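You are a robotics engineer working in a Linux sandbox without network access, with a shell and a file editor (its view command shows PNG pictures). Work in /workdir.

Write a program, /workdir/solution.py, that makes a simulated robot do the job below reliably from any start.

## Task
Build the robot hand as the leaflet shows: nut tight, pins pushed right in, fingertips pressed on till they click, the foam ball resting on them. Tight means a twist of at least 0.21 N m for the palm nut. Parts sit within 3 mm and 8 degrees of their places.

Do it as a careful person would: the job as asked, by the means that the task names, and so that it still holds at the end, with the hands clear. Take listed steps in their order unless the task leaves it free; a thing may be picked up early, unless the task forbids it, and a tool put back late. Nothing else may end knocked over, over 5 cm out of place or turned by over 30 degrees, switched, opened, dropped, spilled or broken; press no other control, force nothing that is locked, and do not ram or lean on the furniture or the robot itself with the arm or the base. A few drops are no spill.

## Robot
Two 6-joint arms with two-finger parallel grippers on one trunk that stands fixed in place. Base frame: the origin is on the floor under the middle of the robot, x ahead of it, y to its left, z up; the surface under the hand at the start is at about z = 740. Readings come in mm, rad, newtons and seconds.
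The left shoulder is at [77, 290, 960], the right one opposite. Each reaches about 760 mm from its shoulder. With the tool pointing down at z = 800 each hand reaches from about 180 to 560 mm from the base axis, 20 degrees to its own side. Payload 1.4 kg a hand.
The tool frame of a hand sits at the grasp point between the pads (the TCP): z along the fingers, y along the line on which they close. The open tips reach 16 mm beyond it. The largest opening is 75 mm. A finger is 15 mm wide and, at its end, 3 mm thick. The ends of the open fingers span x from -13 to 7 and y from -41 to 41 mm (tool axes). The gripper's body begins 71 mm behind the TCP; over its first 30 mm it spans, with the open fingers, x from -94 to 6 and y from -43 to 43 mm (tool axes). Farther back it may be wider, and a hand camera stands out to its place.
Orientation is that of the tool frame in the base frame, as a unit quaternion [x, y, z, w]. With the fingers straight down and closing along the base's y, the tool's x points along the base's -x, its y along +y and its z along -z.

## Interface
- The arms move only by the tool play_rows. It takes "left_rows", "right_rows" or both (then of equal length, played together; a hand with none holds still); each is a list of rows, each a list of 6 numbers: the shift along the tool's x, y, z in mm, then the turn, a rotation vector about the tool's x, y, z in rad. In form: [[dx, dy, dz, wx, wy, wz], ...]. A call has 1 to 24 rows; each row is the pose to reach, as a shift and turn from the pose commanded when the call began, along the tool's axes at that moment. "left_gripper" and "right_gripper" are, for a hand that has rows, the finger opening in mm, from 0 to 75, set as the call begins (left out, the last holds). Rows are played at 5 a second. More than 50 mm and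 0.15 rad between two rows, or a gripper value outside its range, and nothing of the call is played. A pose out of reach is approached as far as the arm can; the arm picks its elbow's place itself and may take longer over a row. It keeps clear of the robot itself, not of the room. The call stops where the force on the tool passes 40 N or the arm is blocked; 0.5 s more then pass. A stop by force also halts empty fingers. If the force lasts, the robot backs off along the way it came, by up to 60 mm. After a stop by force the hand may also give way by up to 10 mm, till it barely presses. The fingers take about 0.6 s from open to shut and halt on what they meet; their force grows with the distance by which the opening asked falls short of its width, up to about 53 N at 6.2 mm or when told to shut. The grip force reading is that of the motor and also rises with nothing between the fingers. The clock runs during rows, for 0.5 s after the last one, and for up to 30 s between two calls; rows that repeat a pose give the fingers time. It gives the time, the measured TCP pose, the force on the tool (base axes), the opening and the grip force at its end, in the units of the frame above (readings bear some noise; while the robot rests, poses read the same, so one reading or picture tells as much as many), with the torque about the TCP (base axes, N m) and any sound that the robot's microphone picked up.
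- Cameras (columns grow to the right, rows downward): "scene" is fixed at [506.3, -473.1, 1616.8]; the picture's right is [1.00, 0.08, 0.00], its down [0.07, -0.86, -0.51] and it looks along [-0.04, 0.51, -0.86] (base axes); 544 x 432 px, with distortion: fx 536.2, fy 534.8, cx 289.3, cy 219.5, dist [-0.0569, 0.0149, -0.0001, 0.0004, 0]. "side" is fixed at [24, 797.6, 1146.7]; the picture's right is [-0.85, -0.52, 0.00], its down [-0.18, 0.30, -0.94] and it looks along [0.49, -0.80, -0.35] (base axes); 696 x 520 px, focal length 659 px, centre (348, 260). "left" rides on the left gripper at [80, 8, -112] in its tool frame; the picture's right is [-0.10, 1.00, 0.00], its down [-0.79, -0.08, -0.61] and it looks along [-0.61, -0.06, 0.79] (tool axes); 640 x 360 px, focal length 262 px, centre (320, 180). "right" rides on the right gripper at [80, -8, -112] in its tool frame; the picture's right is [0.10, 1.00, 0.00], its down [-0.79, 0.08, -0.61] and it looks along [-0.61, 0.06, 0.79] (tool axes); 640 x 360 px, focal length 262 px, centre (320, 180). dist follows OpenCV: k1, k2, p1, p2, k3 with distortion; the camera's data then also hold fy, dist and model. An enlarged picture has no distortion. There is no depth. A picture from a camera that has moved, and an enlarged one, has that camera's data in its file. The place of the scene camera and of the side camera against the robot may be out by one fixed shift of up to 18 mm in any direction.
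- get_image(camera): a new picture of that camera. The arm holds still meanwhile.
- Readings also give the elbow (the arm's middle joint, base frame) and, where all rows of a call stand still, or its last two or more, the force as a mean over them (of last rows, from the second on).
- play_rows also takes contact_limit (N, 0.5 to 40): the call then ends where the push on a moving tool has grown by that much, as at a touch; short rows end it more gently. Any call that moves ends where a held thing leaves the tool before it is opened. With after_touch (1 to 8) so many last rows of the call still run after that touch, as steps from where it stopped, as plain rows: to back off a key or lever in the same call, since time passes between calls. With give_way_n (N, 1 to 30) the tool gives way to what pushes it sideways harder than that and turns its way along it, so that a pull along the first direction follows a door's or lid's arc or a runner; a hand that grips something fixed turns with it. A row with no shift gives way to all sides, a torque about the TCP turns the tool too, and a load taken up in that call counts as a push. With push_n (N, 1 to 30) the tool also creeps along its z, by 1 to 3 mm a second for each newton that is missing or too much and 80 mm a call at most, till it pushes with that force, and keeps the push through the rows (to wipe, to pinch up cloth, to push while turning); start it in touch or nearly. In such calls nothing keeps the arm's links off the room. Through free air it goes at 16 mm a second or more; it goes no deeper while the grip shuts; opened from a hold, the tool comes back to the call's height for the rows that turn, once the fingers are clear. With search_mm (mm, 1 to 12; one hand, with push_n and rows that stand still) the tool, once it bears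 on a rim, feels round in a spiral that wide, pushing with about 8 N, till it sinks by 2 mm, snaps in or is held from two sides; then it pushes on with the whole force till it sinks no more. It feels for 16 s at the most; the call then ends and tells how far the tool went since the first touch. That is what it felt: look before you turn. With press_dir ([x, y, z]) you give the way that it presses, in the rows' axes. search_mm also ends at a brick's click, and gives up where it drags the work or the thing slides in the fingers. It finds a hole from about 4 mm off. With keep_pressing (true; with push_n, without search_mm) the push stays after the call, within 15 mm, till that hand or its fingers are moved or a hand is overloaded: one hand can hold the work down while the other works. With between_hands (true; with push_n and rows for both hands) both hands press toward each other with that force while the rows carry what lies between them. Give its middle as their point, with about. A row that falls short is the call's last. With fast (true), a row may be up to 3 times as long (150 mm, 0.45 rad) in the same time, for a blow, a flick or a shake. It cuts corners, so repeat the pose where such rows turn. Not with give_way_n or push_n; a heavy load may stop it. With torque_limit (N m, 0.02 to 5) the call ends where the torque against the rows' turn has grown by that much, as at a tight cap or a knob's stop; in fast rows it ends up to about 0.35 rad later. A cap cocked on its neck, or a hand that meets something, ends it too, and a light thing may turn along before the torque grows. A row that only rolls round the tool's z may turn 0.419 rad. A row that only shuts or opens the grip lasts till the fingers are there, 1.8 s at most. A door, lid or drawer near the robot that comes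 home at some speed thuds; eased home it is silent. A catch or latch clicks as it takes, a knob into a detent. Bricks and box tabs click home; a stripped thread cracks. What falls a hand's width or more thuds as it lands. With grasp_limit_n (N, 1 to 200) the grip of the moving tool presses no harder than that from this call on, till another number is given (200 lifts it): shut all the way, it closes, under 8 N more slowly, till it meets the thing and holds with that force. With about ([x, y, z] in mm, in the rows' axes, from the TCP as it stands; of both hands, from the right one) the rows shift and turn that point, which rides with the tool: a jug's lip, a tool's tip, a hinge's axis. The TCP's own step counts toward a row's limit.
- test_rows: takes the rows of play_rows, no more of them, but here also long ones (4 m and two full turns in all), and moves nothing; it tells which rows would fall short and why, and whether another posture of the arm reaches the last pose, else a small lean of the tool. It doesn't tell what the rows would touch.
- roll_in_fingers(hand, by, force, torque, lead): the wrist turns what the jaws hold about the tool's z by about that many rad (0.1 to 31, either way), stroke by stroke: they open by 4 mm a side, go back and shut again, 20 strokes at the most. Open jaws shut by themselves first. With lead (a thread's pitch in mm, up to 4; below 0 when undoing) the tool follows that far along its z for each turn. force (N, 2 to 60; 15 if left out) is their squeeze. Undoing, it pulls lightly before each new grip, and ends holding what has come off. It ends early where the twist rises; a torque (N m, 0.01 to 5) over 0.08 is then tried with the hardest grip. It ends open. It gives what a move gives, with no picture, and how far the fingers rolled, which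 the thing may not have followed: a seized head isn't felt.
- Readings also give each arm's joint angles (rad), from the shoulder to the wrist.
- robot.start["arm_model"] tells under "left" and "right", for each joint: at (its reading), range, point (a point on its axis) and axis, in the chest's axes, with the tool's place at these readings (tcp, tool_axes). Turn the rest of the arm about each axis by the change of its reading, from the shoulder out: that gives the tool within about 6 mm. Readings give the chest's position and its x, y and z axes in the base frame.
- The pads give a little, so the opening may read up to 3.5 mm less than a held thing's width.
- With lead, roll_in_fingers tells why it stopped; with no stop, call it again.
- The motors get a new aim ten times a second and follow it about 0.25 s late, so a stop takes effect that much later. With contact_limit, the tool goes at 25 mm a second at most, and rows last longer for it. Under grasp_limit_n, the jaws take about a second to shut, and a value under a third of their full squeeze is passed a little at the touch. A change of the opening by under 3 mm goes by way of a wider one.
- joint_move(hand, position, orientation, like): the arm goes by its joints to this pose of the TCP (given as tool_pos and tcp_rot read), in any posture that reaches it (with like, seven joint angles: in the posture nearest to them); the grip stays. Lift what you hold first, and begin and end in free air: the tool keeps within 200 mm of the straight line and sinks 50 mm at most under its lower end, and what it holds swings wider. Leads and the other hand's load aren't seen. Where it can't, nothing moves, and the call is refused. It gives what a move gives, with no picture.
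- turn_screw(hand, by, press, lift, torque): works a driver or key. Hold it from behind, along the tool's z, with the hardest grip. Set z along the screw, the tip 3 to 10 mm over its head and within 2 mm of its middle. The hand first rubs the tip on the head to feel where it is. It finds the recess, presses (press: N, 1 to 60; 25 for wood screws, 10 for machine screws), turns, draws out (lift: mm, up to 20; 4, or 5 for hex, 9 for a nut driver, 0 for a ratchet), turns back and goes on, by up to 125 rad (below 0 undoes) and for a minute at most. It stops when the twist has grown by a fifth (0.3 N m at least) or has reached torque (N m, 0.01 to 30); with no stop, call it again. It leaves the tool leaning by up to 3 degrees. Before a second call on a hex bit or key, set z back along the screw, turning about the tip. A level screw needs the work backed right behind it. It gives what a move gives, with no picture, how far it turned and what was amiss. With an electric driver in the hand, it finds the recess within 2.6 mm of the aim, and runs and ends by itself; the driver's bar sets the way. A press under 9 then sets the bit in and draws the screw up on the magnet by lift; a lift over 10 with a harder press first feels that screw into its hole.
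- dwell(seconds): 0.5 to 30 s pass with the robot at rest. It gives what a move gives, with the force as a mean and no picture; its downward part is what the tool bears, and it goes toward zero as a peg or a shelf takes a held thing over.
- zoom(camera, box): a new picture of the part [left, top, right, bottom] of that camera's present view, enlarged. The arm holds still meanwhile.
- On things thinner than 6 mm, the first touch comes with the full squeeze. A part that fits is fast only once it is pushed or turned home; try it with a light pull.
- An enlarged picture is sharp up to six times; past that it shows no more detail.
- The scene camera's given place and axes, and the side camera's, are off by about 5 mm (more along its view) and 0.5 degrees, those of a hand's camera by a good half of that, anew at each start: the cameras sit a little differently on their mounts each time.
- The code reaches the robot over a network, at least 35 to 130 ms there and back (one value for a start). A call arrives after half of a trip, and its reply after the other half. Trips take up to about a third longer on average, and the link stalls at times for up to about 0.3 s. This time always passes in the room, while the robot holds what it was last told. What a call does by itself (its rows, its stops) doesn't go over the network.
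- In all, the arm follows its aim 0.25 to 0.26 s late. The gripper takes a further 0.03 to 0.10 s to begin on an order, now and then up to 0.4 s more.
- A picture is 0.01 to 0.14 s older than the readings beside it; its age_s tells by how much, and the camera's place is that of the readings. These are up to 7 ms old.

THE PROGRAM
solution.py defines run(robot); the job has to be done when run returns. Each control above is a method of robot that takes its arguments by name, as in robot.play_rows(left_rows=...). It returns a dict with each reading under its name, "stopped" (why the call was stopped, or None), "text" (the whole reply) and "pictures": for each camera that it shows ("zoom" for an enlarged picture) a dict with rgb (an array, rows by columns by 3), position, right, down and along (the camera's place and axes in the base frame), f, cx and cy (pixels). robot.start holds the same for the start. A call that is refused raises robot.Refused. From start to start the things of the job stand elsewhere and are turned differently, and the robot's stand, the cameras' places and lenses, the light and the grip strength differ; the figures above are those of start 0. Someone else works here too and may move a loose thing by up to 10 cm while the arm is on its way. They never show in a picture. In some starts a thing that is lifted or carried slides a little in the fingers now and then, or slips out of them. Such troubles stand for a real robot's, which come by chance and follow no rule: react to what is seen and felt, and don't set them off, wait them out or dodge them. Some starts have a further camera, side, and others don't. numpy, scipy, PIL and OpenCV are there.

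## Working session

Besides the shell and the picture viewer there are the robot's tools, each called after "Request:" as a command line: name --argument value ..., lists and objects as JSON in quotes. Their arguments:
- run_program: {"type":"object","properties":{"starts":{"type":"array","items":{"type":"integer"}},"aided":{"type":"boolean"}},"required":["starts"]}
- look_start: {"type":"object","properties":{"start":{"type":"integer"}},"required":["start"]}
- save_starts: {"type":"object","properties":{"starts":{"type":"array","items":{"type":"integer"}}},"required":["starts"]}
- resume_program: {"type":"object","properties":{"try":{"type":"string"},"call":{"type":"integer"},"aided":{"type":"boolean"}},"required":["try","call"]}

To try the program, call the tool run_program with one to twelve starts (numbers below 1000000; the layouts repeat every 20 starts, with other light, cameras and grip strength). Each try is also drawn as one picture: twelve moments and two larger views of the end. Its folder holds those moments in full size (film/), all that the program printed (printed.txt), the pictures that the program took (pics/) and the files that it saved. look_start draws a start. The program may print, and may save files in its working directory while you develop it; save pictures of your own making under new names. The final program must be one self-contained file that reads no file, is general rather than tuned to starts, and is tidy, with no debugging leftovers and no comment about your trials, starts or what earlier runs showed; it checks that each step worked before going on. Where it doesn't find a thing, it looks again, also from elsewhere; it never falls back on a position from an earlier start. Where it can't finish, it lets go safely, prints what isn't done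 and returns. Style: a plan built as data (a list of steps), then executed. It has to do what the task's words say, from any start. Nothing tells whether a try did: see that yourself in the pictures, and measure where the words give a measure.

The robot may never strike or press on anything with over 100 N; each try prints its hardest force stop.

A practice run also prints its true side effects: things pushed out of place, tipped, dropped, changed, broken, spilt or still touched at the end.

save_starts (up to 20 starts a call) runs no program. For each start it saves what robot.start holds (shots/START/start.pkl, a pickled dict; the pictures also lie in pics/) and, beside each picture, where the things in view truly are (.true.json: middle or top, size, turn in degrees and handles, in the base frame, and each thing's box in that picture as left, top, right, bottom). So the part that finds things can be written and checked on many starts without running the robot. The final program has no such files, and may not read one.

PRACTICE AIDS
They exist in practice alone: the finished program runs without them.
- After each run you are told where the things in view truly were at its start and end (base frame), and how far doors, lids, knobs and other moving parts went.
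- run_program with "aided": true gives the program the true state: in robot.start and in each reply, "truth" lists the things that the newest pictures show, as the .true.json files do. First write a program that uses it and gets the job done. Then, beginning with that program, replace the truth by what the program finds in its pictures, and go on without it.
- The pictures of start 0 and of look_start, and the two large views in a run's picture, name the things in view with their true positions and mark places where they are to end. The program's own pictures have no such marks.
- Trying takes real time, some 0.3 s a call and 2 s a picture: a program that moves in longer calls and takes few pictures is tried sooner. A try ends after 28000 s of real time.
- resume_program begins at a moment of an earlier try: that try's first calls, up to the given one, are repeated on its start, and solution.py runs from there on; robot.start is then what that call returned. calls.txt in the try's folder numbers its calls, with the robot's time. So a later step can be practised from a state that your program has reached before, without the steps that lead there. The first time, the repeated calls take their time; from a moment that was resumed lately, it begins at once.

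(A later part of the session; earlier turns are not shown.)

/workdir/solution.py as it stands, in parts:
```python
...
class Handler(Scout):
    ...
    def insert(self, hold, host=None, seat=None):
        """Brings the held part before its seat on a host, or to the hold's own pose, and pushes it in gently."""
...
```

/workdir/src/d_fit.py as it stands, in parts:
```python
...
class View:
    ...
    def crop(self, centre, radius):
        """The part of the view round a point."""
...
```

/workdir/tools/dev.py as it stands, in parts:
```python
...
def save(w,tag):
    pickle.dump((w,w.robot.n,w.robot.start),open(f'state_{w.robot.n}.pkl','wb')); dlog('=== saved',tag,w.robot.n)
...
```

Request:
run_program --starts '[242,243,244,245,246,247,249,250,251,253]'

```text
start 242: the program ran to its end; ended at 1614 s after 1044 calls; force stops 0; side effects: none; picture: runs/050_start242/film.png
truly, at the start (base frame, mm): wrist base middle [423.0, 139.0, 787.0], turned -9.0 degrees; palm plate middle [344.0, 365.0, 755.0], turned 69.0 degrees; finger motor middle [512.0, -29.0, 764.0], turned -57.0 degrees; robot finger middle [589.0, -156.0, 795.0], turned -5.0 degrees; knuckle pin middle [389.0, -74.0, 748.0], turned -91.0 degrees; finger motor middle [637.0, 0.0, 764.0], turned -120.0 degrees; robot finger middle [584.0, -216.0, 795.0], turned -5.0 degrees; knuckle pin middle [401.0, -125.0, 748.0], turned -80.0 degrees; finger motor middle [564.0, 465.0, 764.0], turned 179.0 degrees; robot finger middle [579.0, -276.0, 795.0], turned -5.0 degrees; knuckle pin middle [323.0, -137.0, 748.0], turned -90.0 degrees; small foam ball middle [476.0, -296.0, 766.0], turned -99.0 degrees; fingertip middle [526.0, 88.0, 750.0], turned 65.0 degrees; fingertip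 middle [361.0, -4.0, 750.0], turned -97.0 degrees; fingertip middle [522.0, -179.0, 750.0], turned -120.0 degrees; palm nut middle [548.0, 335.0, 747.0], turned -57.0 degrees
truly, at the end (base frame, mm): wrist base middle [365.0, 46.0, 787.0], turned 0.0 degrees; palm plate middle [365.0, 56.0, 827.0], turned 0.0 degrees; finger motor middle [365.0, 69.0, 794.0], turned -86.0 degrees; robot finger middle [365.0, 88.0, 867.0], turned 90.0 degrees; knuckle pin middle [314.0, 27.0, 832.0], turned -150.0 degrees; finger motor middle [385.0, 34.0, 794.0], turned -132.0 degrees; robot finger middle [401.0, 24.0, 867.0], turned -30.0 degrees; knuckle pin middle [406.0, 10.0, 833.0], turned -29.0 degrees; finger motor middle [345.0, 34.0, 794.0], turned -90.0 degrees; robot finger middle [328.0, 24.0, 867.0], turned -150.0 degrees; knuckle pin middle [375.0, 98.0, 832.0], turned 95.0 degrees; small foam ball middle [365.0, 45.0, 946.0], turned -56.0 degrees; fingertip middle [380.0, 36.0, 915.0], turned 23.0 degrees; fingertip middle [350.0, 36.0, 915.0], turned -90.0 degrees; fingertip middle [365.0, 63.0, 916.0], turned -42.0 degrees; palm nut middle [365.0, 46.0, 827.0], turned 164.0 degrees
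put the first motor on the wrist base: out of the right arm's reach
put the first motor on the wrist base: the motor is not where it was
The hand is built.

start 243: the program ran to its end; ended at 1700 s after 1063 calls; force stops 0; side effects: none; picture: runs/050_start243/film.png
truly, at the start (base frame, mm): wrist base middle [521.0, 89.0, 787.0], turned -135.0 degrees; palm plate middle [330.0, 108.0, 755.0], turned -100.0 degrees; finger motor middle [466.0, -68.0, 764.0], turned -5.0 degrees; robot finger middle [606.0, -104.0, 795.0], turned -14.0 degrees; knuckle pin middle [362.0, -85.0, 748.0], turned -93.0 degrees; finger motor middle [576.0, 218.0, 764.0], turned 110.0 degrees; robot finger middle [592.0, -163.0, 795.0], turned -14.0 degrees; knuckle pin middle [285.0, -134.0, 748.0], turned -107.0 degrees; finger motor middle [573.0, 313.0, 764.0], turned -135.0 degrees; robot finger middle [578.0, -221.0, 795.0], turned -14.0 degrees; knuckle pin middle [314.0, -214.0, 748.0], turned -92.0 degrees; small foam ball middle [476.0, -273.0, 765.0], turned -4.0 degrees; fingertip middle [421.0, -68.0, 750.0], turned -68.0 degrees; fingertip middle [407.0, 5.0, 750.0], turned -103.0 degrees; fingertip middle [513.0, -93.0, 750.0], turned -78.0 degrees; palm nut middle [471.0, 352.0, 747.0], turned 123.0 degrees
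truly, at the end (base frame, mm): wrist base middle [359.0, 56.0, 787.0], turned -127.0 degrees; palm plate middle [368.0, 50.0, 827.0], turned -127.0 degrees; finger motor middle [362.0, 79.0, 794.0], turned 85.0 degrees; robot finger middle [393.0, 31.0, 867.0], turned -37.0 degrees; knuckle pin middle [395.0, 17.0, 832.0], turned 148.0 degrees; finger motor middle [338.0, 47.0, 794.0], turned 144.0 degrees; robot finger middle [364.0, 98.0, 867.0], turned 83.0 degrees; knuckle pin middle [306.0, 44.0, 833.0], turned -156.0 degrees; finger motor middle [378.0, 42.0, 794.0], turned 69.0 degrees; robot finger middle [320.0, 39.0, 867.0], turned -157.0 degrees; knuckle pin middle [375.0, 108.0, 832.0], turned 84.0 degrees; small foam ball middle [359.0, 56.0, 945.0], turned 50.0 degrees; fingertip middle [361.0, 73.0, 915.0], turned -31.0 degrees; fingertip middle [373.0, 46.0, 915.0], turned -142.0 degrees; fingertip middle [344.0, 49.0, 915.0], turned -24.0 degrees; palm nut middle [359.0, 56.0, 827.0], turned 53.0 degrees
put the second pin on the palm plate: the left arm stopped in row 10 (left hand): the held thing left the tool; the commanded pose is now the measured one
The hand is built.

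start 244: the program ran to its end; ended at 1568 s after 976 calls; force stops 0; side effects: none; picture: runs/050_start244/film.png
truly, at the start (base frame, mm): wrist base middle [353.0, 124.0, 787.0], turned 102.0 degrees; palm plate middle [491.0, 371.0, 755.0], turned 117.0 degrees; finger motor middle [416.0, 241.0, 764.0], turned 164.0 degrees; robot finger middle [562.0, -21.0, 795.0], turned 11.0 degrees; knuckle pin middle [320.0, 9.0, 748.0], turned -76.0 degrees; finger motor middle [296.0, 371.0, 764.0], turned -61.0 degrees; robot finger middle [573.0, -80.0, 795.0], turned 11.0 degrees; knuckle pin middle [379.0, -36.0, 748.0], turned -89.0 degrees; finger motor middle [612.0, 396.0, 764.0], turned -89.0 degrees; robot finger middle [584.0, -139.0, 795.0], turned 11.0 degrees; knuckle pin middle [345.0, -98.0, 748.0], turned -94.0 degrees; small foam ball middle [479.0, -163.0, 765.0], turned 101.0 degrees; fingertip middle [475.0, 87.0, 750.0], turned 110.0 degrees; fingertip middle [456.0, -17.0, 750.0], turned -66.0 degrees; fingertip middle [492.0, -77.0, 750.0], turned 79.0 degrees; palm nut middle [507.0, 184.0, 747.0], turned 173.0 degrees
truly, at the end (base frame, mm): wrist base middle [350.0, 38.0, 787.0], turned 101.0 degrees; palm plate middle [340.0, 36.0, 827.0], turned 100.0 degrees; finger motor middle [357.0, 60.0, 794.0], turned -121.0 degrees; robot finger middle [364.0, 78.0, 867.0], turned 70.0 degrees; knuckle pin middle [377.0, 85.0, 833.0], turned 71.0 degrees; finger motor middle [365.0, 21.0, 794.0], turned -124.0 degrees; robot finger middle [378.0, 6.0, 867.0], turned -50.0 degrees; knuckle pin middle [296.0, 38.0, 832.0], turned -168.0 degrees; finger motor middle [327.0, 34.0, 794.0], turned -81.0 degrees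; robot finger middle [309.0, 30.0, 867.0], turned -170.0 degrees; knuckle pin middle [377.0, -9.0, 832.0], turned -48.0 degrees; small foam ball middle [350.0, 38.0, 946.0], turned 142.0 degrees; fingertip middle [362.0, 24.0, 916.0], turned 77.0 degrees; fingertip middle [333.0, 35.0, 915.0], turned 131.0 degrees; fingertip middle [356.0, 54.0, 915.0], turned 85.0 degrees; palm nut middle [350.0, 38.0, 827.0], turned 110.0 degrees
put the second finger on the palm plate: the finger is not where it was
The hand is built.

start 245: the program ran to its end; ended at 1558 s after 999 calls; force stops 0; side effects: none; picture: runs/050_start245/film.png
truly, at the start (base frame, mm): wrist base middle [571.0, -15.0, 787.0], turned -55.0 degrees; palm plate middle [376.0, 198.0, 755.0], turned 140.0 degrees; finger motor middle [648.0, 182.0, 764.0], turned 172.0 degrees; robot finger middle [544.0, -192.0, 795.0], turned 9.0 degrees; knuckle pin middle [368.0, 2.0, 748.0], turned -89.0 degrees; finger motor middle [594.0, 189.0, 764.0], turned -28.0 degrees; robot finger middle [553.0, -252.0, 795.0], turned 9.0 degrees; knuckle pin middle [350.0, -141.0, 748.0], turned -69.0 degrees; finger motor middle [668.0, 287.0, 764.0], turned -87.0 degrees; robot finger middle [562.0, -311.0, 795.0], turned 9.0 degrees; knuckle pin middle [436.0, -241.0, 748.0], turned -115.0 degrees; small foam ball middle [343.0, -316.0, 766.0], turned -123.0 degrees; fingertip middle [449.0, -54.0, 750.0], turned -179.0 degrees; fingertip middle [444.0, -108.0, 750.0], turned -64.0 degrees; fingertip middle [384.0, -208.0, 750.0], turned -90.0 degrees; palm nut middle [453.0, 447.0, 747.0], turned -150.0 degrees
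truly, at the end (base frame, mm): wrist base middle [351.0, 15.0, 787.0], turned -126.0 degrees; palm plate middle [341.0, 11.0, 827.0], turned 114.0 degrees; finger motor middle [369.0, 2.0, 794.0], turned 160.0 degrees; robot finger middle [312.0, -3.0, 867.0], turned -156.0 degrees; knuckle pin middle [298.0, 2.0, 832.0], turned -154.0 degrees; finger motor middle [329.0, 5.0, 794.0], turned 106.0 degrees; robot finger middle [385.0, -10.0, 867.0], turned -36.0 degrees; knuckle pin middle [365.0, 67.0, 833.0], turned 83.0 degrees; finger motor middle [353.0, 38.0, 794.0], turned -158.0 degrees; robot finger middle [354.0, 57.0, 867.0], turned 84.0 degrees; knuckle pin middle [388.0, -24.0, 832.0], turned -35.0 degrees; small foam ball middle [350.0, 15.0, 946.0], turned -25.0 degrees; fingertip middle [334.0, 7.0, 915.0], turned -164.0 degrees; fingertip middle [352.0, 32.0, 915.0], turned -27.0 degrees; fingertip middle [365.0, 5.0, 915.0], turned -77.0 degrees; palm nut middle [351.0, 15.0, 827.0], turned 122.0 degrees
put the first motor on the wrist base: out of the left arm's reach
The hand is built.

start 246: the program ran to its end; ended at 1530 s after 941 calls; force stops 0; side effects: none; picture: runs/050_start246/film.png
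truly, at the start (base frame, mm): wrist base middle [476.0, 118.0, 787.0], turned 94.0 degrees; palm plate middle [450.0, 338.0, 755.0], turned -15.0 degrees; finger motor middle [615.0, 153.0, 764.0], turned -59.0 degrees; robot finger middle [606.0, 11.0, 795.0], turned 3.0 degrees; knuckle pin middle [369.0, -5.0, 748.0], turned -111.0 degrees; finger motor middle [528.0, 517.0, 764.0], turned 57.0 degrees; robot finger middle [609.0, -49.0, 795.0], turned 3.0 degrees; knuckle pin middle [361.0, -72.0, 748.0], turned -93.0 degrees; finger motor middle [291.0, 191.0, 764.0], turned -85.0 degrees; robot finger middle [611.0, -109.0, 795.0], turned 3.0 degrees; knuckle pin middle [295.0, -67.0, 748.0], turned -86.0 degrees; small foam ball middle [554.0, -219.0, 765.0], turned 58.0 degrees; fingertip middle [570.0, 96.0, 750.0], turned -70.0 degrees; fingertip middle [315.0, 15.0, 750.0], turned -90.0 degrees; fingertip middle [434.0, -41.0, 750.0], turned 160.0 degrees; palm nut middle [328.0, 406.0, 747.0], turned -103.0 degrees
truly, at the end (base frame, mm): wrist base middle [381.0, 92.0, 787.0], turned 22.0 degrees; palm plate middle [391.0, 90.0, 827.0], turned -98.0 degrees; finger motor middle [372.0, 113.0, 794.0], turned -104.0 degrees; robot finger middle [354.0, 58.0, 867.0], turned -128.0 degrees; knuckle pin middle [341.0, 57.0, 833.0], turned -129.0 degrees; finger motor middle [403.0, 89.0, 794.0], turned -95.0 degrees; robot finger middle [422.0, 86.0, 867.0], turned -8.0 degrees; knuckle pin middle [432.0, 75.0, 832.0], turned -7.0 degrees; finger motor middle [366.0, 74.0, 794.0], turned -172.0 degrees; robot finger middle [365.0, 131.0, 867.0], turned 112.0 degrees; knuckle pin middle [370.0, 144.0, 832.0], turned 114.0 degrees; small foam ball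 middle [381.0, 92.0, 946.0], turned 98.0 degrees; fingertip middle [398.0, 89.0, 916.0], turned -49.0 degrees; fingertip middle [374.0, 108.0, 916.0], turned -81.0 degrees; fingertip middle [370.0, 78.0, 915.0], turned 114.0 degrees; palm nut middle [381.0, 92.0, 827.0], turned 177.0 degrees
The hand is built.

start 247: the program ran to its end; ended at 1442 s after 939 calls; force stops 0; side effects: none; picture: runs/050_start247/film.png
truly, at the start (base frame, mm): wrist base middle [251.0, 153.0, 787.0], turned 84.0 degrees; palm plate middle [325.0, 383.0, 755.0], turned -143.0 degrees; finger motor middle [562.0, 311.0, 764.0], turned -113.0 degrees; robot finger middle [505.0, 103.0, 795.0], turned 1.0 degrees; knuckle pin middle [388.0, 126.0, 748.0], turned -94.0 degrees; finger motor middle [423.0, 243.0, 764.0], turned -172.0 degrees; robot finger middle [505.0, 43.0, 795.0], turned 1.0 degrees; knuckle pin middle [371.0, 28.0, 748.0], turned -66.0 degrees; finger motor middle [467.0, 369.0, 764.0], turned 19.0 degrees; robot finger middle [506.0, -17.0, 795.0], turned 1.0 degrees; knuckle pin middle [254.0, -80.0, 748.0], turned -112.0 degrees; small foam ball middle [440.0, -258.0, 765.0], turned 68.0 degrees; fingertip middle [282.0, 29.0, 750.0], turned -81.0 degrees; fingertip middle [426.0, 61.0, 750.0], turned -114.0 degrees; fingertip middle [461.0, -109.0, 750.0], turned -125.0 degrees; palm nut middle [307.0, 551.0, 747.0], turned -132.0 degrees
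truly, at the end (base frame, mm): wrist base middle [412.0, 247.0, 787.0], turned 103.0 degrees; palm plate middle [419.0, 239.0, 827.0], turned -137.0 degrees; finger motor middle [389.0, 242.0, 794.0], turned -98.0 degrees; robot finger middle [370.0, 237.0, 867.0], turned -167.0 degrees; knuckle pin middle [441.0, 201.0, 832.0], turned -45.0 degrees; finger motor middle [419.0, 269.0, 794.0], turned -109.0 degrees; robot finger middle [441.0, 215.0, 867.0], turned -47.0 degrees; knuckle pin middle [437.0, 294.0, 832.0], turned 72.0 degrees; finger motor middle [427.0, 230.0, 794.0], turned -19.0 degrees; robot finger middle [425.0, 287.0, 867.0], turned 73.0 degrees; knuckle pin middle [357.0, 244.0, 833.0], turned -167.0 degrees; small foam ball middle [412.0, 246.0, 946.0], turned 160.0 degrees; fingertip middle [395.0, 243.0, 915.0], turned -48.0 degrees; fingertip middle [417.0, 263.0, 915.0], turned -28.0 degrees; fingertip middle [424.0, 234.0, 915.0], turned -123.0 degrees; palm nut middle [412.0, 247.0, 827.0], turned 128.0 degrees
The hand is built.

start 249: the program ran to its end; ended at 1702 s after 1089 calls; force stops 0; side effects: none; picture: runs/050_start249/film.png
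truly, at the start (base frame, mm): wrist base middle [339.0, 145.0, 787.0], turned 147.0 degrees; palm plate middle [386.0, 508.0, 755.0], turned 149.0 degrees; finger motor middle [486.0, 97.0, 764.0], turned 39.0 degrees; robot finger middle [569.0, 37.0, 795.0], turned -1.0 degrees; knuckle pin middle [373.0, 28.0, 748.0], turned -101.0 degrees; finger motor middle [597.0, 144.0, 764.0], turned -131.0 degrees; robot finger middle [568.0, -23.0, 795.0], turned -1.0 degrees; knuckle pin middle [326.0, -21.0, 748.0], turned -121.0 degrees; finger motor middle [496.0, 297.0, 764.0], turned -61.0 degrees; robot finger middle [567.0, -83.0, 795.0], turned -1.0 degrees; knuckle pin middle [374.0, -108.0, 748.0], turned -101.0 degrees; small foam ball middle [422.0, -287.0, 765.0], turned -38.0 degrees; fingertip middle [508.0, 144.0, 750.0], turned -98.0 degrees; fingertip middle [441.0, -12.0, 750.0], turned -75.0 degrees; fingertip middle [489.0, -45.0, 750.0], turned -164.0 degrees; palm nut middle [521.0, 195.0, 747.0], turned 28.0 degrees
truly, at the end (base frame, mm): wrist base middle [404.0, 160.0, 787.0], turned 95.0 degrees; palm plate middle [393.0, 158.0, 827.0], turned 95.0 degrees; finger motor middle [381.0, 158.0, 794.0], turned 54.0 degrees; robot finger middle [428.0, 124.0, 867.0], turned -55.0 degrees; knuckle pin middle [426.0, 110.0, 832.0], turned -54.0 degrees; finger motor middle [413.0, 180.0, 794.0], turned 138.0 degrees; robot finger middle [422.0, 197.0, 867.0], turned 65.0 degrees; knuckle pin middle [350.0, 165.0, 832.0], turned -173.0 degrees; finger motor middle [417.0, 141.0, 794.0], turned -99.0 degrees; robot finger middle [361.0, 156.0, 867.0], turned -175.0 degrees; knuckle pin middle [435.0, 203.0, 833.0], turned 65.0 degrees; small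 foam ball middle [403.0, 159.0, 945.0], turned -96.0 degrees; fingertip middle [411.0, 175.0, 915.0], turned -57.0 degrees; fingertip middle [386.0, 158.0, 915.0], turned -71.0 degrees; fingertip middle [414.0, 144.0, 915.0], turned 171.0 degrees; palm nut middle [404.0, 160.0, 827.0], turned -39.0 degrees
put the second motor on the wrist base: the motor is not where it was
put the foam ball on the palm plate: the foam ball does not go in
The hand is built.

start 250: the program ran to its end; ended at 1715 s after 1056 calls; force stops 0; side effects: none; picture: runs/050_start250/film.png
truly, at the start (base frame, mm): wrist base middle [517.0, 78.0, 787.0], turned 175.0 degrees; palm plate middle [416.0, 318.0, 755.0], turned 11.0 degrees; finger motor middle [302.0, 289.0, 764.0], turned 168.0 degrees; robot finger middle [572.0, -101.0, 795.0], turned -4.0 degrees; knuckle pin middle [330.0, -26.0, 748.0], turned -79.0 degrees; finger motor middle [386.0, 107.0, 764.0], turned 83.0 degrees; robot finger middle [567.0, -161.0, 795.0], turned -4.0 degrees; knuckle pin middle [263.0, 0.0, 748.0], turned -125.0 degrees; finger motor middle [446.0, 213.0, 764.0], turned -8.0 degrees; robot finger middle [562.0, -220.0, 795.0], turned -4.0 degrees; knuckle pin middle [328.0, -109.0, 748.0], turned -66.0 degrees; small foam ball middle [521.0, -309.0, 766.0], turned -105.0 degrees; fingertip middle [455.0, -42.0, 750.0], turned 34.0 degrees; fingertip middle [380.0, -41.0, 750.0], turned -91.0 degrees; fingertip middle [338.0, -184.0, 750.0], turned -160.0 degrees; palm nut middle [322.0, 445.0, 747.0], turned -28.0 degrees
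truly, at the end (base frame, mm): wrist base middle [363.0, 41.0, 787.0], turned 108.0 degrees; palm plate middle [365.0, 51.0, 827.0], turned -12.0 degrees; finger motor middle [341.0, 34.0, 794.0], turned -173.0 degrees; robot finger middle [371.0, 83.0, 867.0], turned 78.0 degrees; knuckle pin middle [396.0, -2.0, 833.0], turned -41.0 degrees; finger motor middle [368.0, 64.0, 794.0], turned 173.0 degrees; robot finger middle [394.0, 13.0, 867.0], turned -42.0 degrees; knuckle pin middle [310.0, 34.0, 832.0], turned -161.0 degrees; finger motor middle [380.0, 26.0, 794.0], turned -28.0 degrees; robot finger middle [322.0, 28.0, 867.0], turned -162.0 degrees; knuckle pin middle [383.0, 91.0, 832.0], turned 77.0 degrees; small foam ball middle [363.0, 41.0, 946.0], turned -58.0 degrees; fingertip middle [375.0, 30.0, 915.0], turned -42.0 degrees; fingertip middle [366.0, 59.0, 916.0], turned -18.0 degrees; fingertip middle [346.0, 36.0, 915.0], turned -125.0 degrees; palm nut middle [363.0, 41.0, 827.0], turned -128.0 degrees
The hand is built.

start 251: the program ran to its end; ended at 1514 s after 1010 calls; force stops 0; side effects: none; picture: runs/050_start251/film.png
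truly, at the start (base frame, mm): wrist base middle [500.0, 45.0, 787.0], turned 164.0 degrees; palm plate middle [354.0, 223.0, 755.0], turned -120.0 degrees; finger motor middle [318.0, 366.0, 764.0], turned -81.0 degrees; robot finger middle [548.0, -110.0, 795.0], turned -6.0 degrees; knuckle pin middle [349.0, 45.0, 748.0], turned -115.0 degrees; finger motor middle [581.0, 155.0, 764.0], turned 29.0 degrees; robot finger middle [542.0, -170.0, 795.0], turned -6.0 degrees; knuckle pin middle [363.0, -77.0, 748.0], turned -74.0 degrees; finger motor middle [508.0, 206.0, 764.0], turned 63.0 degrees; robot finger middle [536.0, -230.0, 795.0], turned -6.0 degrees; knuckle pin middle [283.0, -192.0, 748.0], turned -127.0 degrees; small foam ball middle [342.0, -331.0, 765.0], turned -17.0 degrees; fingertip middle [460.0, -82.0, 750.0], turned -96.0 degrees; fingertip middle [312.0, -35.0, 750.0], turned 62.0 degrees; fingertip middle [451.0, -207.0, 750.0], turned 98.0 degrees; palm nut middle [437.0, 387.0, 747.0], turned -21.0 degrees
truly, at the end (base frame, mm): wrist base middle [368.0, 6.0, 787.0], turned -128.0 degrees; palm plate middle [376.0, 0.0, 827.0], turned -128.0 degrees; finger motor middle [386.0, -8.0, 794.0], turned -132.0 degrees; robot finger middle [373.0, 48.0, 867.0], turned 82.0 degrees; knuckle pin middle [315.0, -5.0, 833.0], turned -157.0 degrees; finger motor middle [346.0, -2.0, 794.0], turned -46.0 degrees; robot finger middle [328.0, -10.0, 867.0], turned -158.0 degrees; knuckle pin middle [403.0, -34.0, 832.0], turned -36.0 degrees; finger motor middle [371.0, 30.0, 794.0], turned 136.0 degrees; robot finger middle [401.0, -20.0, 867.0], turned -38.0 degrees; knuckle pin middle [384.0, 58.0, 832.0], turned 83.0 degrees; small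 foam ball middle [368.0, 6.0, 946.0], turned 37.0 degrees; fingertip middle [382.0, -4.0, 915.0], turned 62.0 degrees; fingertip middle [352.0, 0.0, 915.0], turned 112.0 degrees; fingertip middle [370.0, 24.0, 916.0], turned 128.0 degrees; palm nut middle [368.0, 6.0, 827.0], turned -117.0 degrees
The hand is built.

start 253: the program ran to its end; ended at 1627 s after 1005 calls; force stops 0; side effects: none; picture: runs/050_start253/film.png
truly, at the start (base frame, mm): wrist base middle [502.0, 104.0, 787.0], turned 2.0 degrees; palm plate middle [273.0, 260.0, 755.0], turned 15.0 degrees; finger motor middle [437.0, 227.0, 764.0], turned 17.0 degrees; robot finger middle [482.0, -40.0, 795.0], turned 31.0 degrees; knuckle pin middle [343.0, 145.0, 748.0], turned -118.0 degrees; finger motor middle [370.0, 520.0, 764.0], turned -54.0 degrees; robot finger middle [513.0, -91.0, 795.0], turned 31.0 degrees; knuckle pin middle [254.0, 12.0, 748.0], turned -120.0 degrees; finger motor middle [434.0, 334.0, 764.0], turned -161.0 degrees; robot finger middle [544.0, -143.0, 795.0], turned 31.0 degrees; knuckle pin middle [240.0, -96.0, 748.0], turned -82.0 degrees; small foam ball middle [432.0, -243.0, 765.0], turned -133.0 degrees; fingertip middle [406.0, 120.0, 750.0], turned 85.0 degrees; fingertip middle [405.0, 42.0, 750.0], turned 68.0 degrees; fingertip middle [401.0, -108.0, 750.0], turned -89.0 degrees; palm nut middle [537.0, 575.0, 747.0], turned 170.0 degrees
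truly, at the end (base frame, mm): wrist base middle [354.0, 22.0, 787.0], turned -9.0 degrees; palm plate middle [362.0, 15.0, 827.0], turned -130.0 degrees; finger motor middle [332.0, 14.0, 794.0], turned -123.0 degrees; robot finger middle [314.0, 7.0, 867.0], turned -160.0 degrees; knuckle pin middle [301.0, 12.0, 833.0], turned -157.0 degrees; finger motor middle [357.0, 45.0, 794.0], turned -24.0 degrees; robot finger middle [387.0, -5.0, 867.0], turned -40.0 degrees; knuckle pin middle [372.0, 73.0, 832.0], turned 86.0 degrees; finger motor middle [372.0, 8.0, 794.0], turned 153.0 degrees; robot finger middle [360.0, 64.0, 867.0], turned 80.0 degrees; knuckle pin middle [388.0, -19.0, 832.0], turned -41.0 degrees; small foam ball middle [354.0, 22.0, 946.0], turned -102.0 degrees; fingertip middle [338.0, 16.0, 915.0], turned -69.0 degrees; fingertip middle [356.0, 39.0, 916.0], turned 65.0 degrees; fingertip middle [368.0, 11.0, 915.0], turned -101.0 degrees; palm nut middle [354.0, 22.0, 827.0], turned 47.0 degrees
The hand is built.
```

```bash
cd /workdir && cat tools/mont.py && for k in 242 243 244 245 249; do echo $k $(ls runs/050_start$k/pics/*.png | wc -l) $(ls runs/050_start$k/pics/*.png | sed 's/.*\///' | sort -n | sed -n '1p;60p;$p'); done; ls runs/050_start243 runs/050_start243/film; cat $(ls runs/050_start243/pics/*.json | sort | sed -n 100p) | head -c 700
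```

```text
import sys
from PIL import Image
def mont(files,out,cols=2,scale=1.0):
    ims=[f if isinstance(f,Image.Image) else Image.open(f).convert('RGB') for f in files]
    if scale!=1: ims=[i.resize((int(i.width*scale),int(i.height*scale)),Image.LANCZOS) for i in ims]
    w=max(i.width for i in ims);h=max(i.height for i in ims)
    rows=(len(ims)+cols-1)//cols
    M=Image.new('RGB',(w*cols,h*rows))
    for k,i in enumerate(ims): M.paste(i,((k%cols)*w,(k//cols)*h))
    M.save(out)
if __name__=='__main__':
    mont(sys.argv[4:],sys.argv[1],int(sys.argv[2]),float(sys.argv[3]))
242 204 000_left.png 251_zoom.png 1101_zoom.png
243 209 000_left.png 233_zoom.png 1121_zoom.png
244 194 000_left.png 244_zoom.png 1033_zoom.png
245 197 000_left.png 255_zoom.png 1053_zoom.png
249 223 000_left.png 228_zoom.png 1149_zoom.png
runs/050_start243:
calls.txt
film
film.png
pics
printed.txt
solution.py

runs/050_start243/film:
00_0s.png
01_63s.png
02_133s.png
03_190s.png
04_262s.png
05_428s.png
06_585s.png
07_892s.png
08_1047s.png
09_1226s.png
10_1527s.png
11_1700s.png
{"position": [261.5, 289.3, 942.6], "right": [0.9254, 0.3757, -0.0489], "down": [0.3347, -0.7501, 0.5703], "along": [0.1776, -0.5442, -0.8199], "f": 369.4, "cx": 220.5, "cy": 254.1, "age_s": 0.016}
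```

```bash
cd /workdir && python - <<'E'
from PIL import Image, ImageDraw
ks=[242,243,244,245,246,247,249,250,251,253]
M=Image.new('RGB',(1900,620))
for i,k in enumerate(ks):
    im=Image.open(f'runs/050_start{k}/film.png').convert('RGB')
    M.paste(im.crop((994,400,1246,600)).resize((380,302),Image.LANCZOS),(i%5*380,i//5*310)); ImageDraw.Draw(M).text((i%5*380+4,i//5*310+4),str(k),fill=(255,255,0))
M.save('/tmp/ends.png')
E
```

```text
(no output)
```

View /tmp/ends.png

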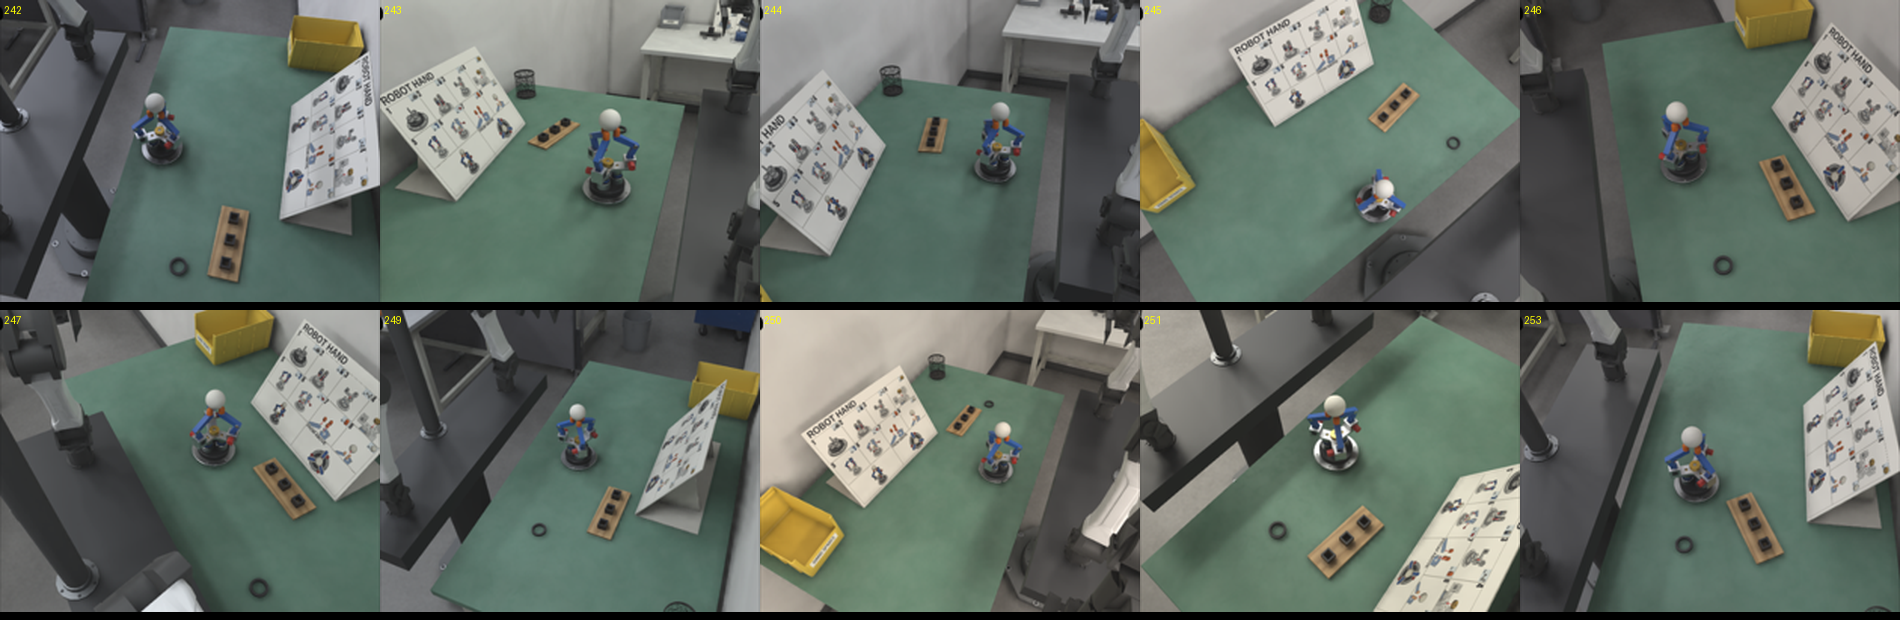

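```bash
cd /workdir && cat > /tmp/sheet.py <<'E'
import sys,glob
from PIL import Image, ImageDraw
def pics(k): return sorted(glob.glob(f'runs/050_start{k}/pics/*.png'),key=lambda f:int(f.split('/')[-1].split('_')[0]))
def sheet(fs,out,cols=8,w=240):
    h=w*9//16; M=Image.new('RGB',(cols*w,-(-len(fs)//cols)*h))
    for i,f in enumerate(fs):
        M.paste(Image.open(f).convert('RGB').resize((w,h),Image.LANCZOS),(i%cols*w,i//cols*h)); ImageDraw.Draw(M).text((i%cols*w+3,i//cols*h+2),f.split('/')[1][-3:]+':'+f.split('/')[-1].split('_')[0],fill=(255,255,0))
    M.save(out)
if __name__=='__main__':
    sheet(pics(243)[-62:-22],'/tmp/a.png')
    sheet(pics(249)[-40:],'/tmp/b.png')
    sheet(pics(242)[56:88]+pics(245)[58:82],'/tmp/c.png')
E
python /tmp/sheet.py
```

```text
(no output)
```

View /tmp/a.png

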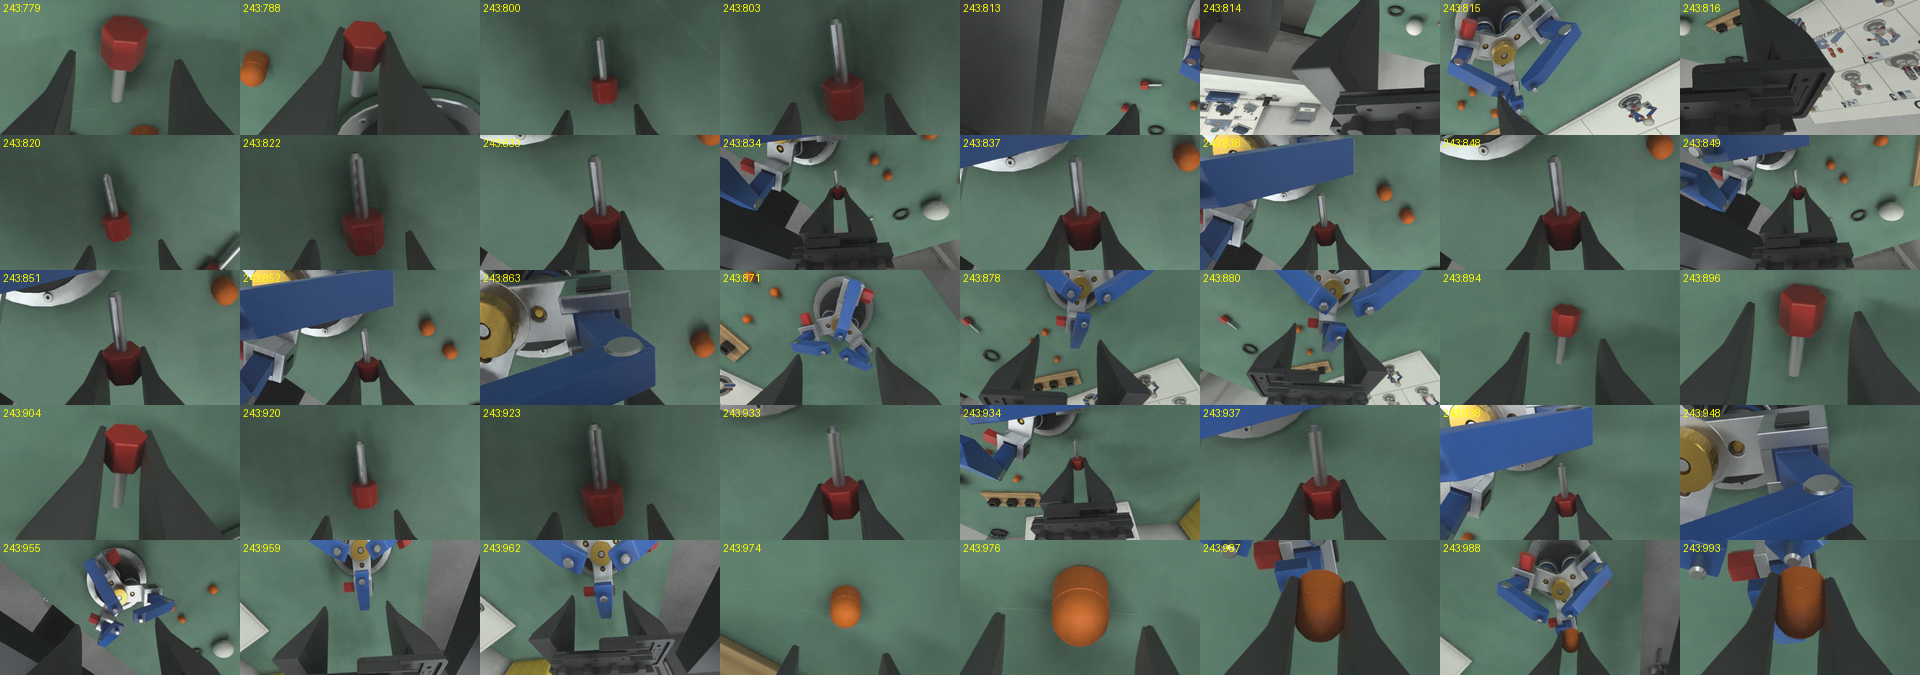

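View /tmp/b.png

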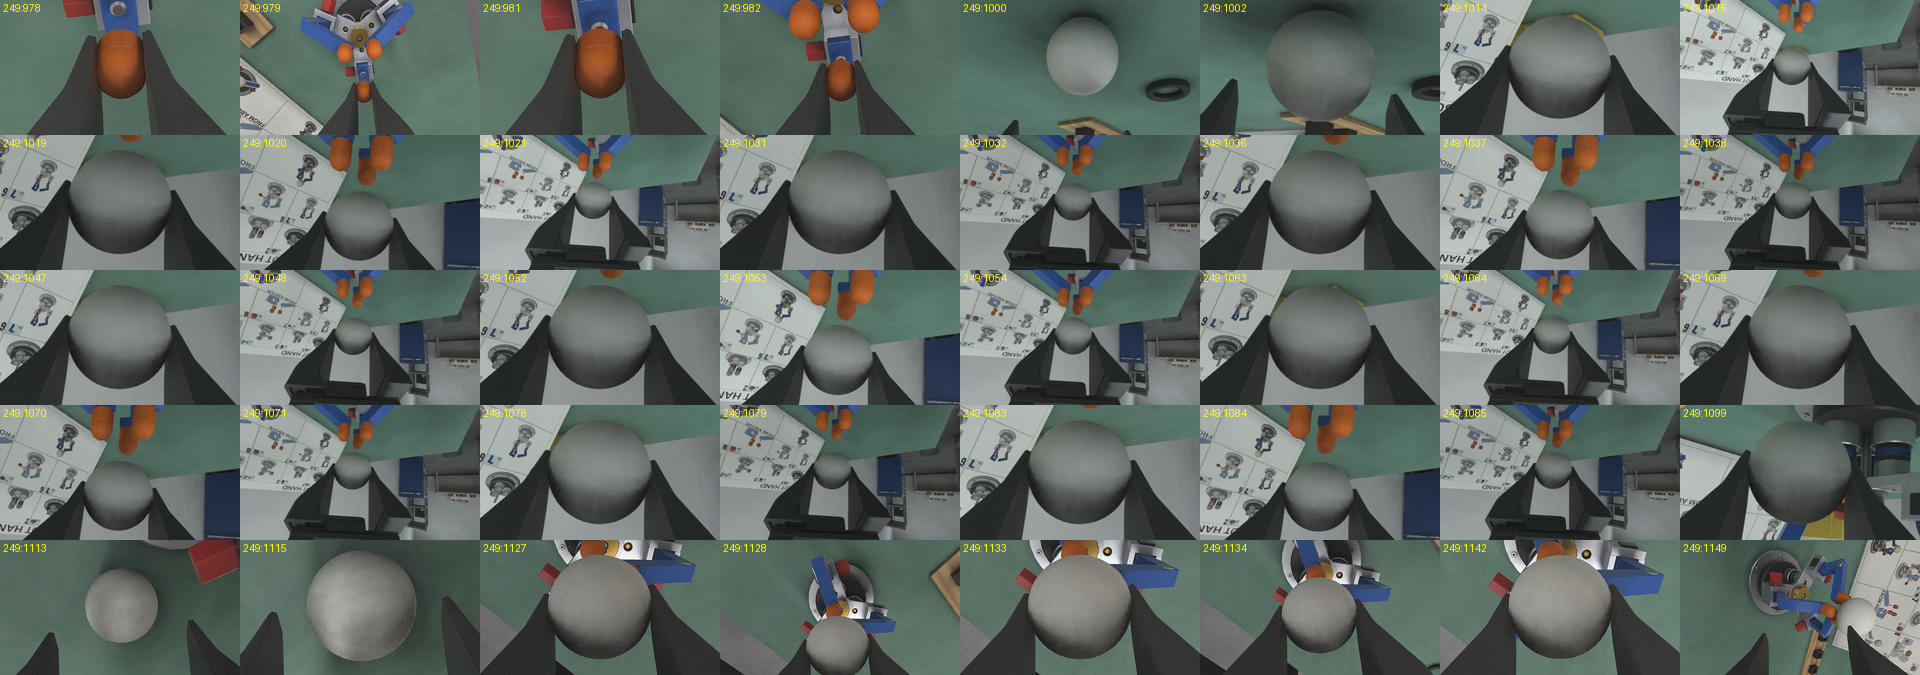

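View /tmp/c.png

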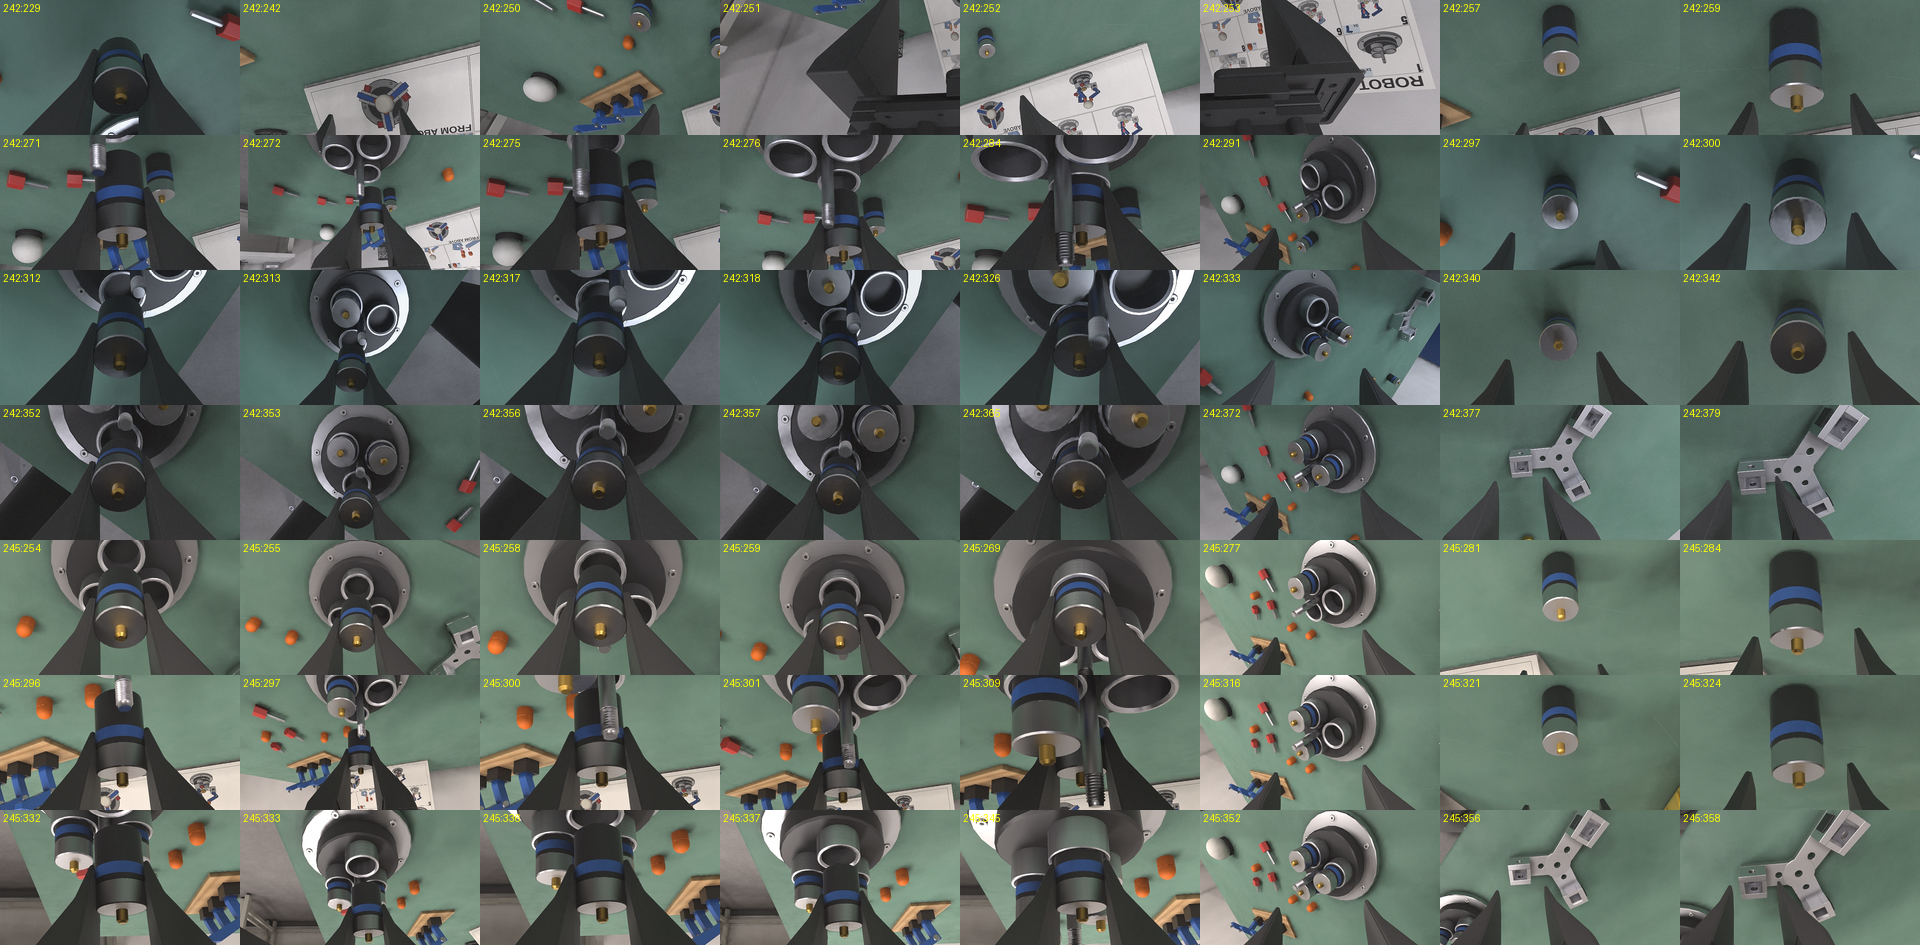

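```bash
cd /workdir && python - <<'E'
import sys; sys.path.insert(0,'/tmp')
from sheet import *
sheet(pics(244)[-104:-56],'/tmp/a.png')
E
cmp solution.py v/solution_049.py && cmp solution.py runs/050_start253/solution.py && echo unchanged
```

```text
unchanged
```

View /tmp/a.png

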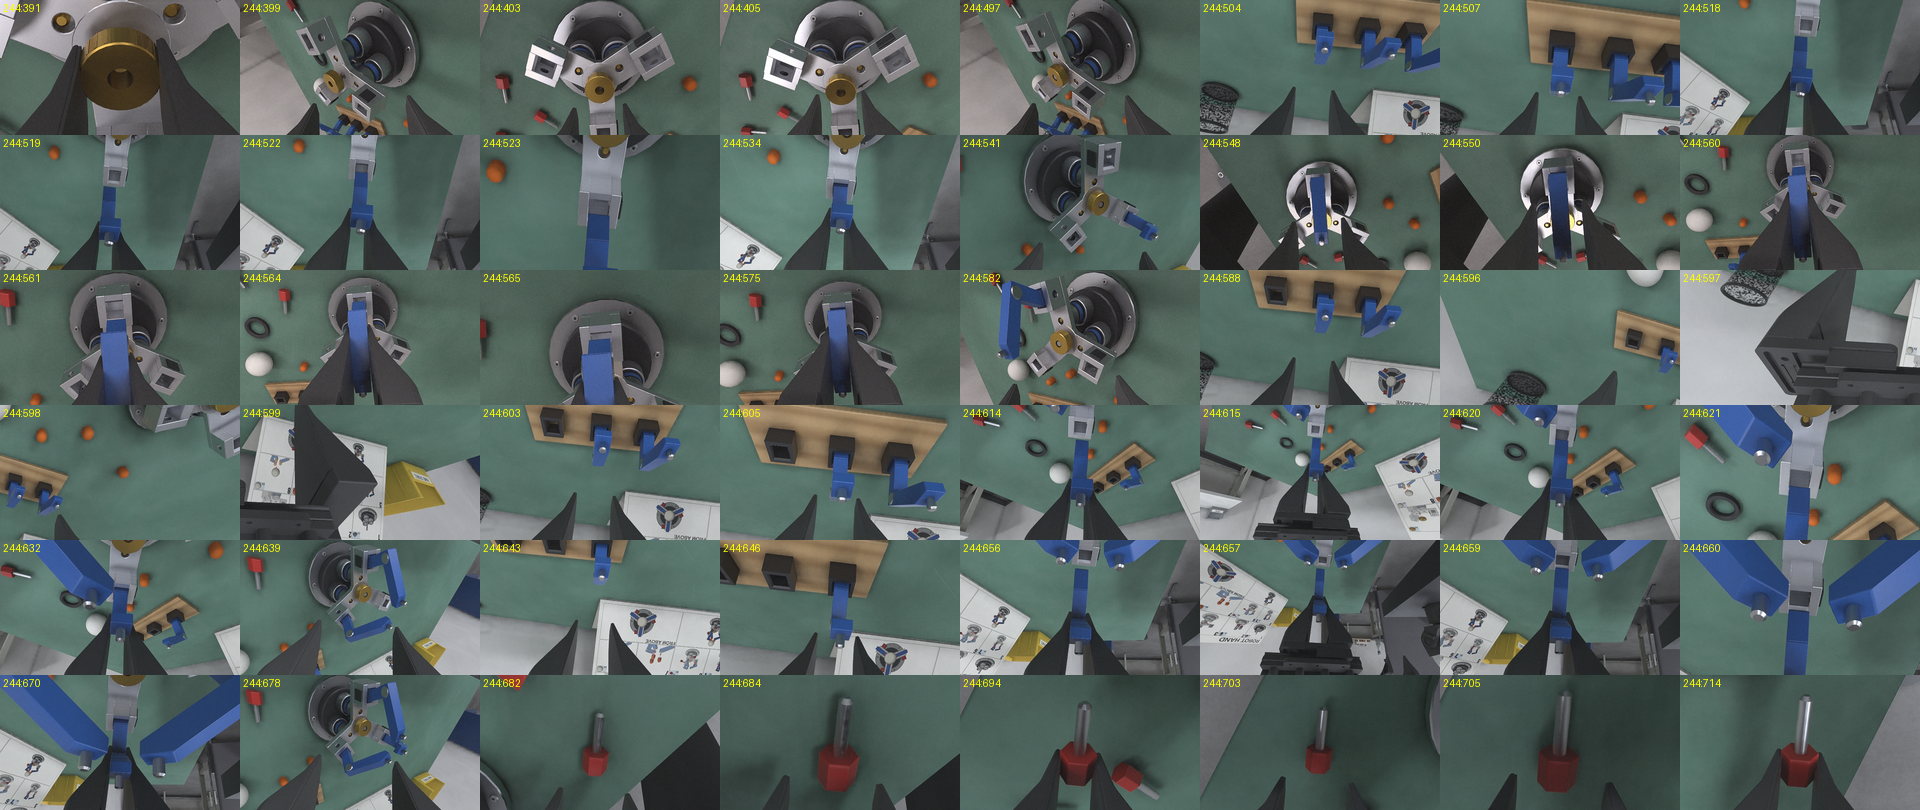

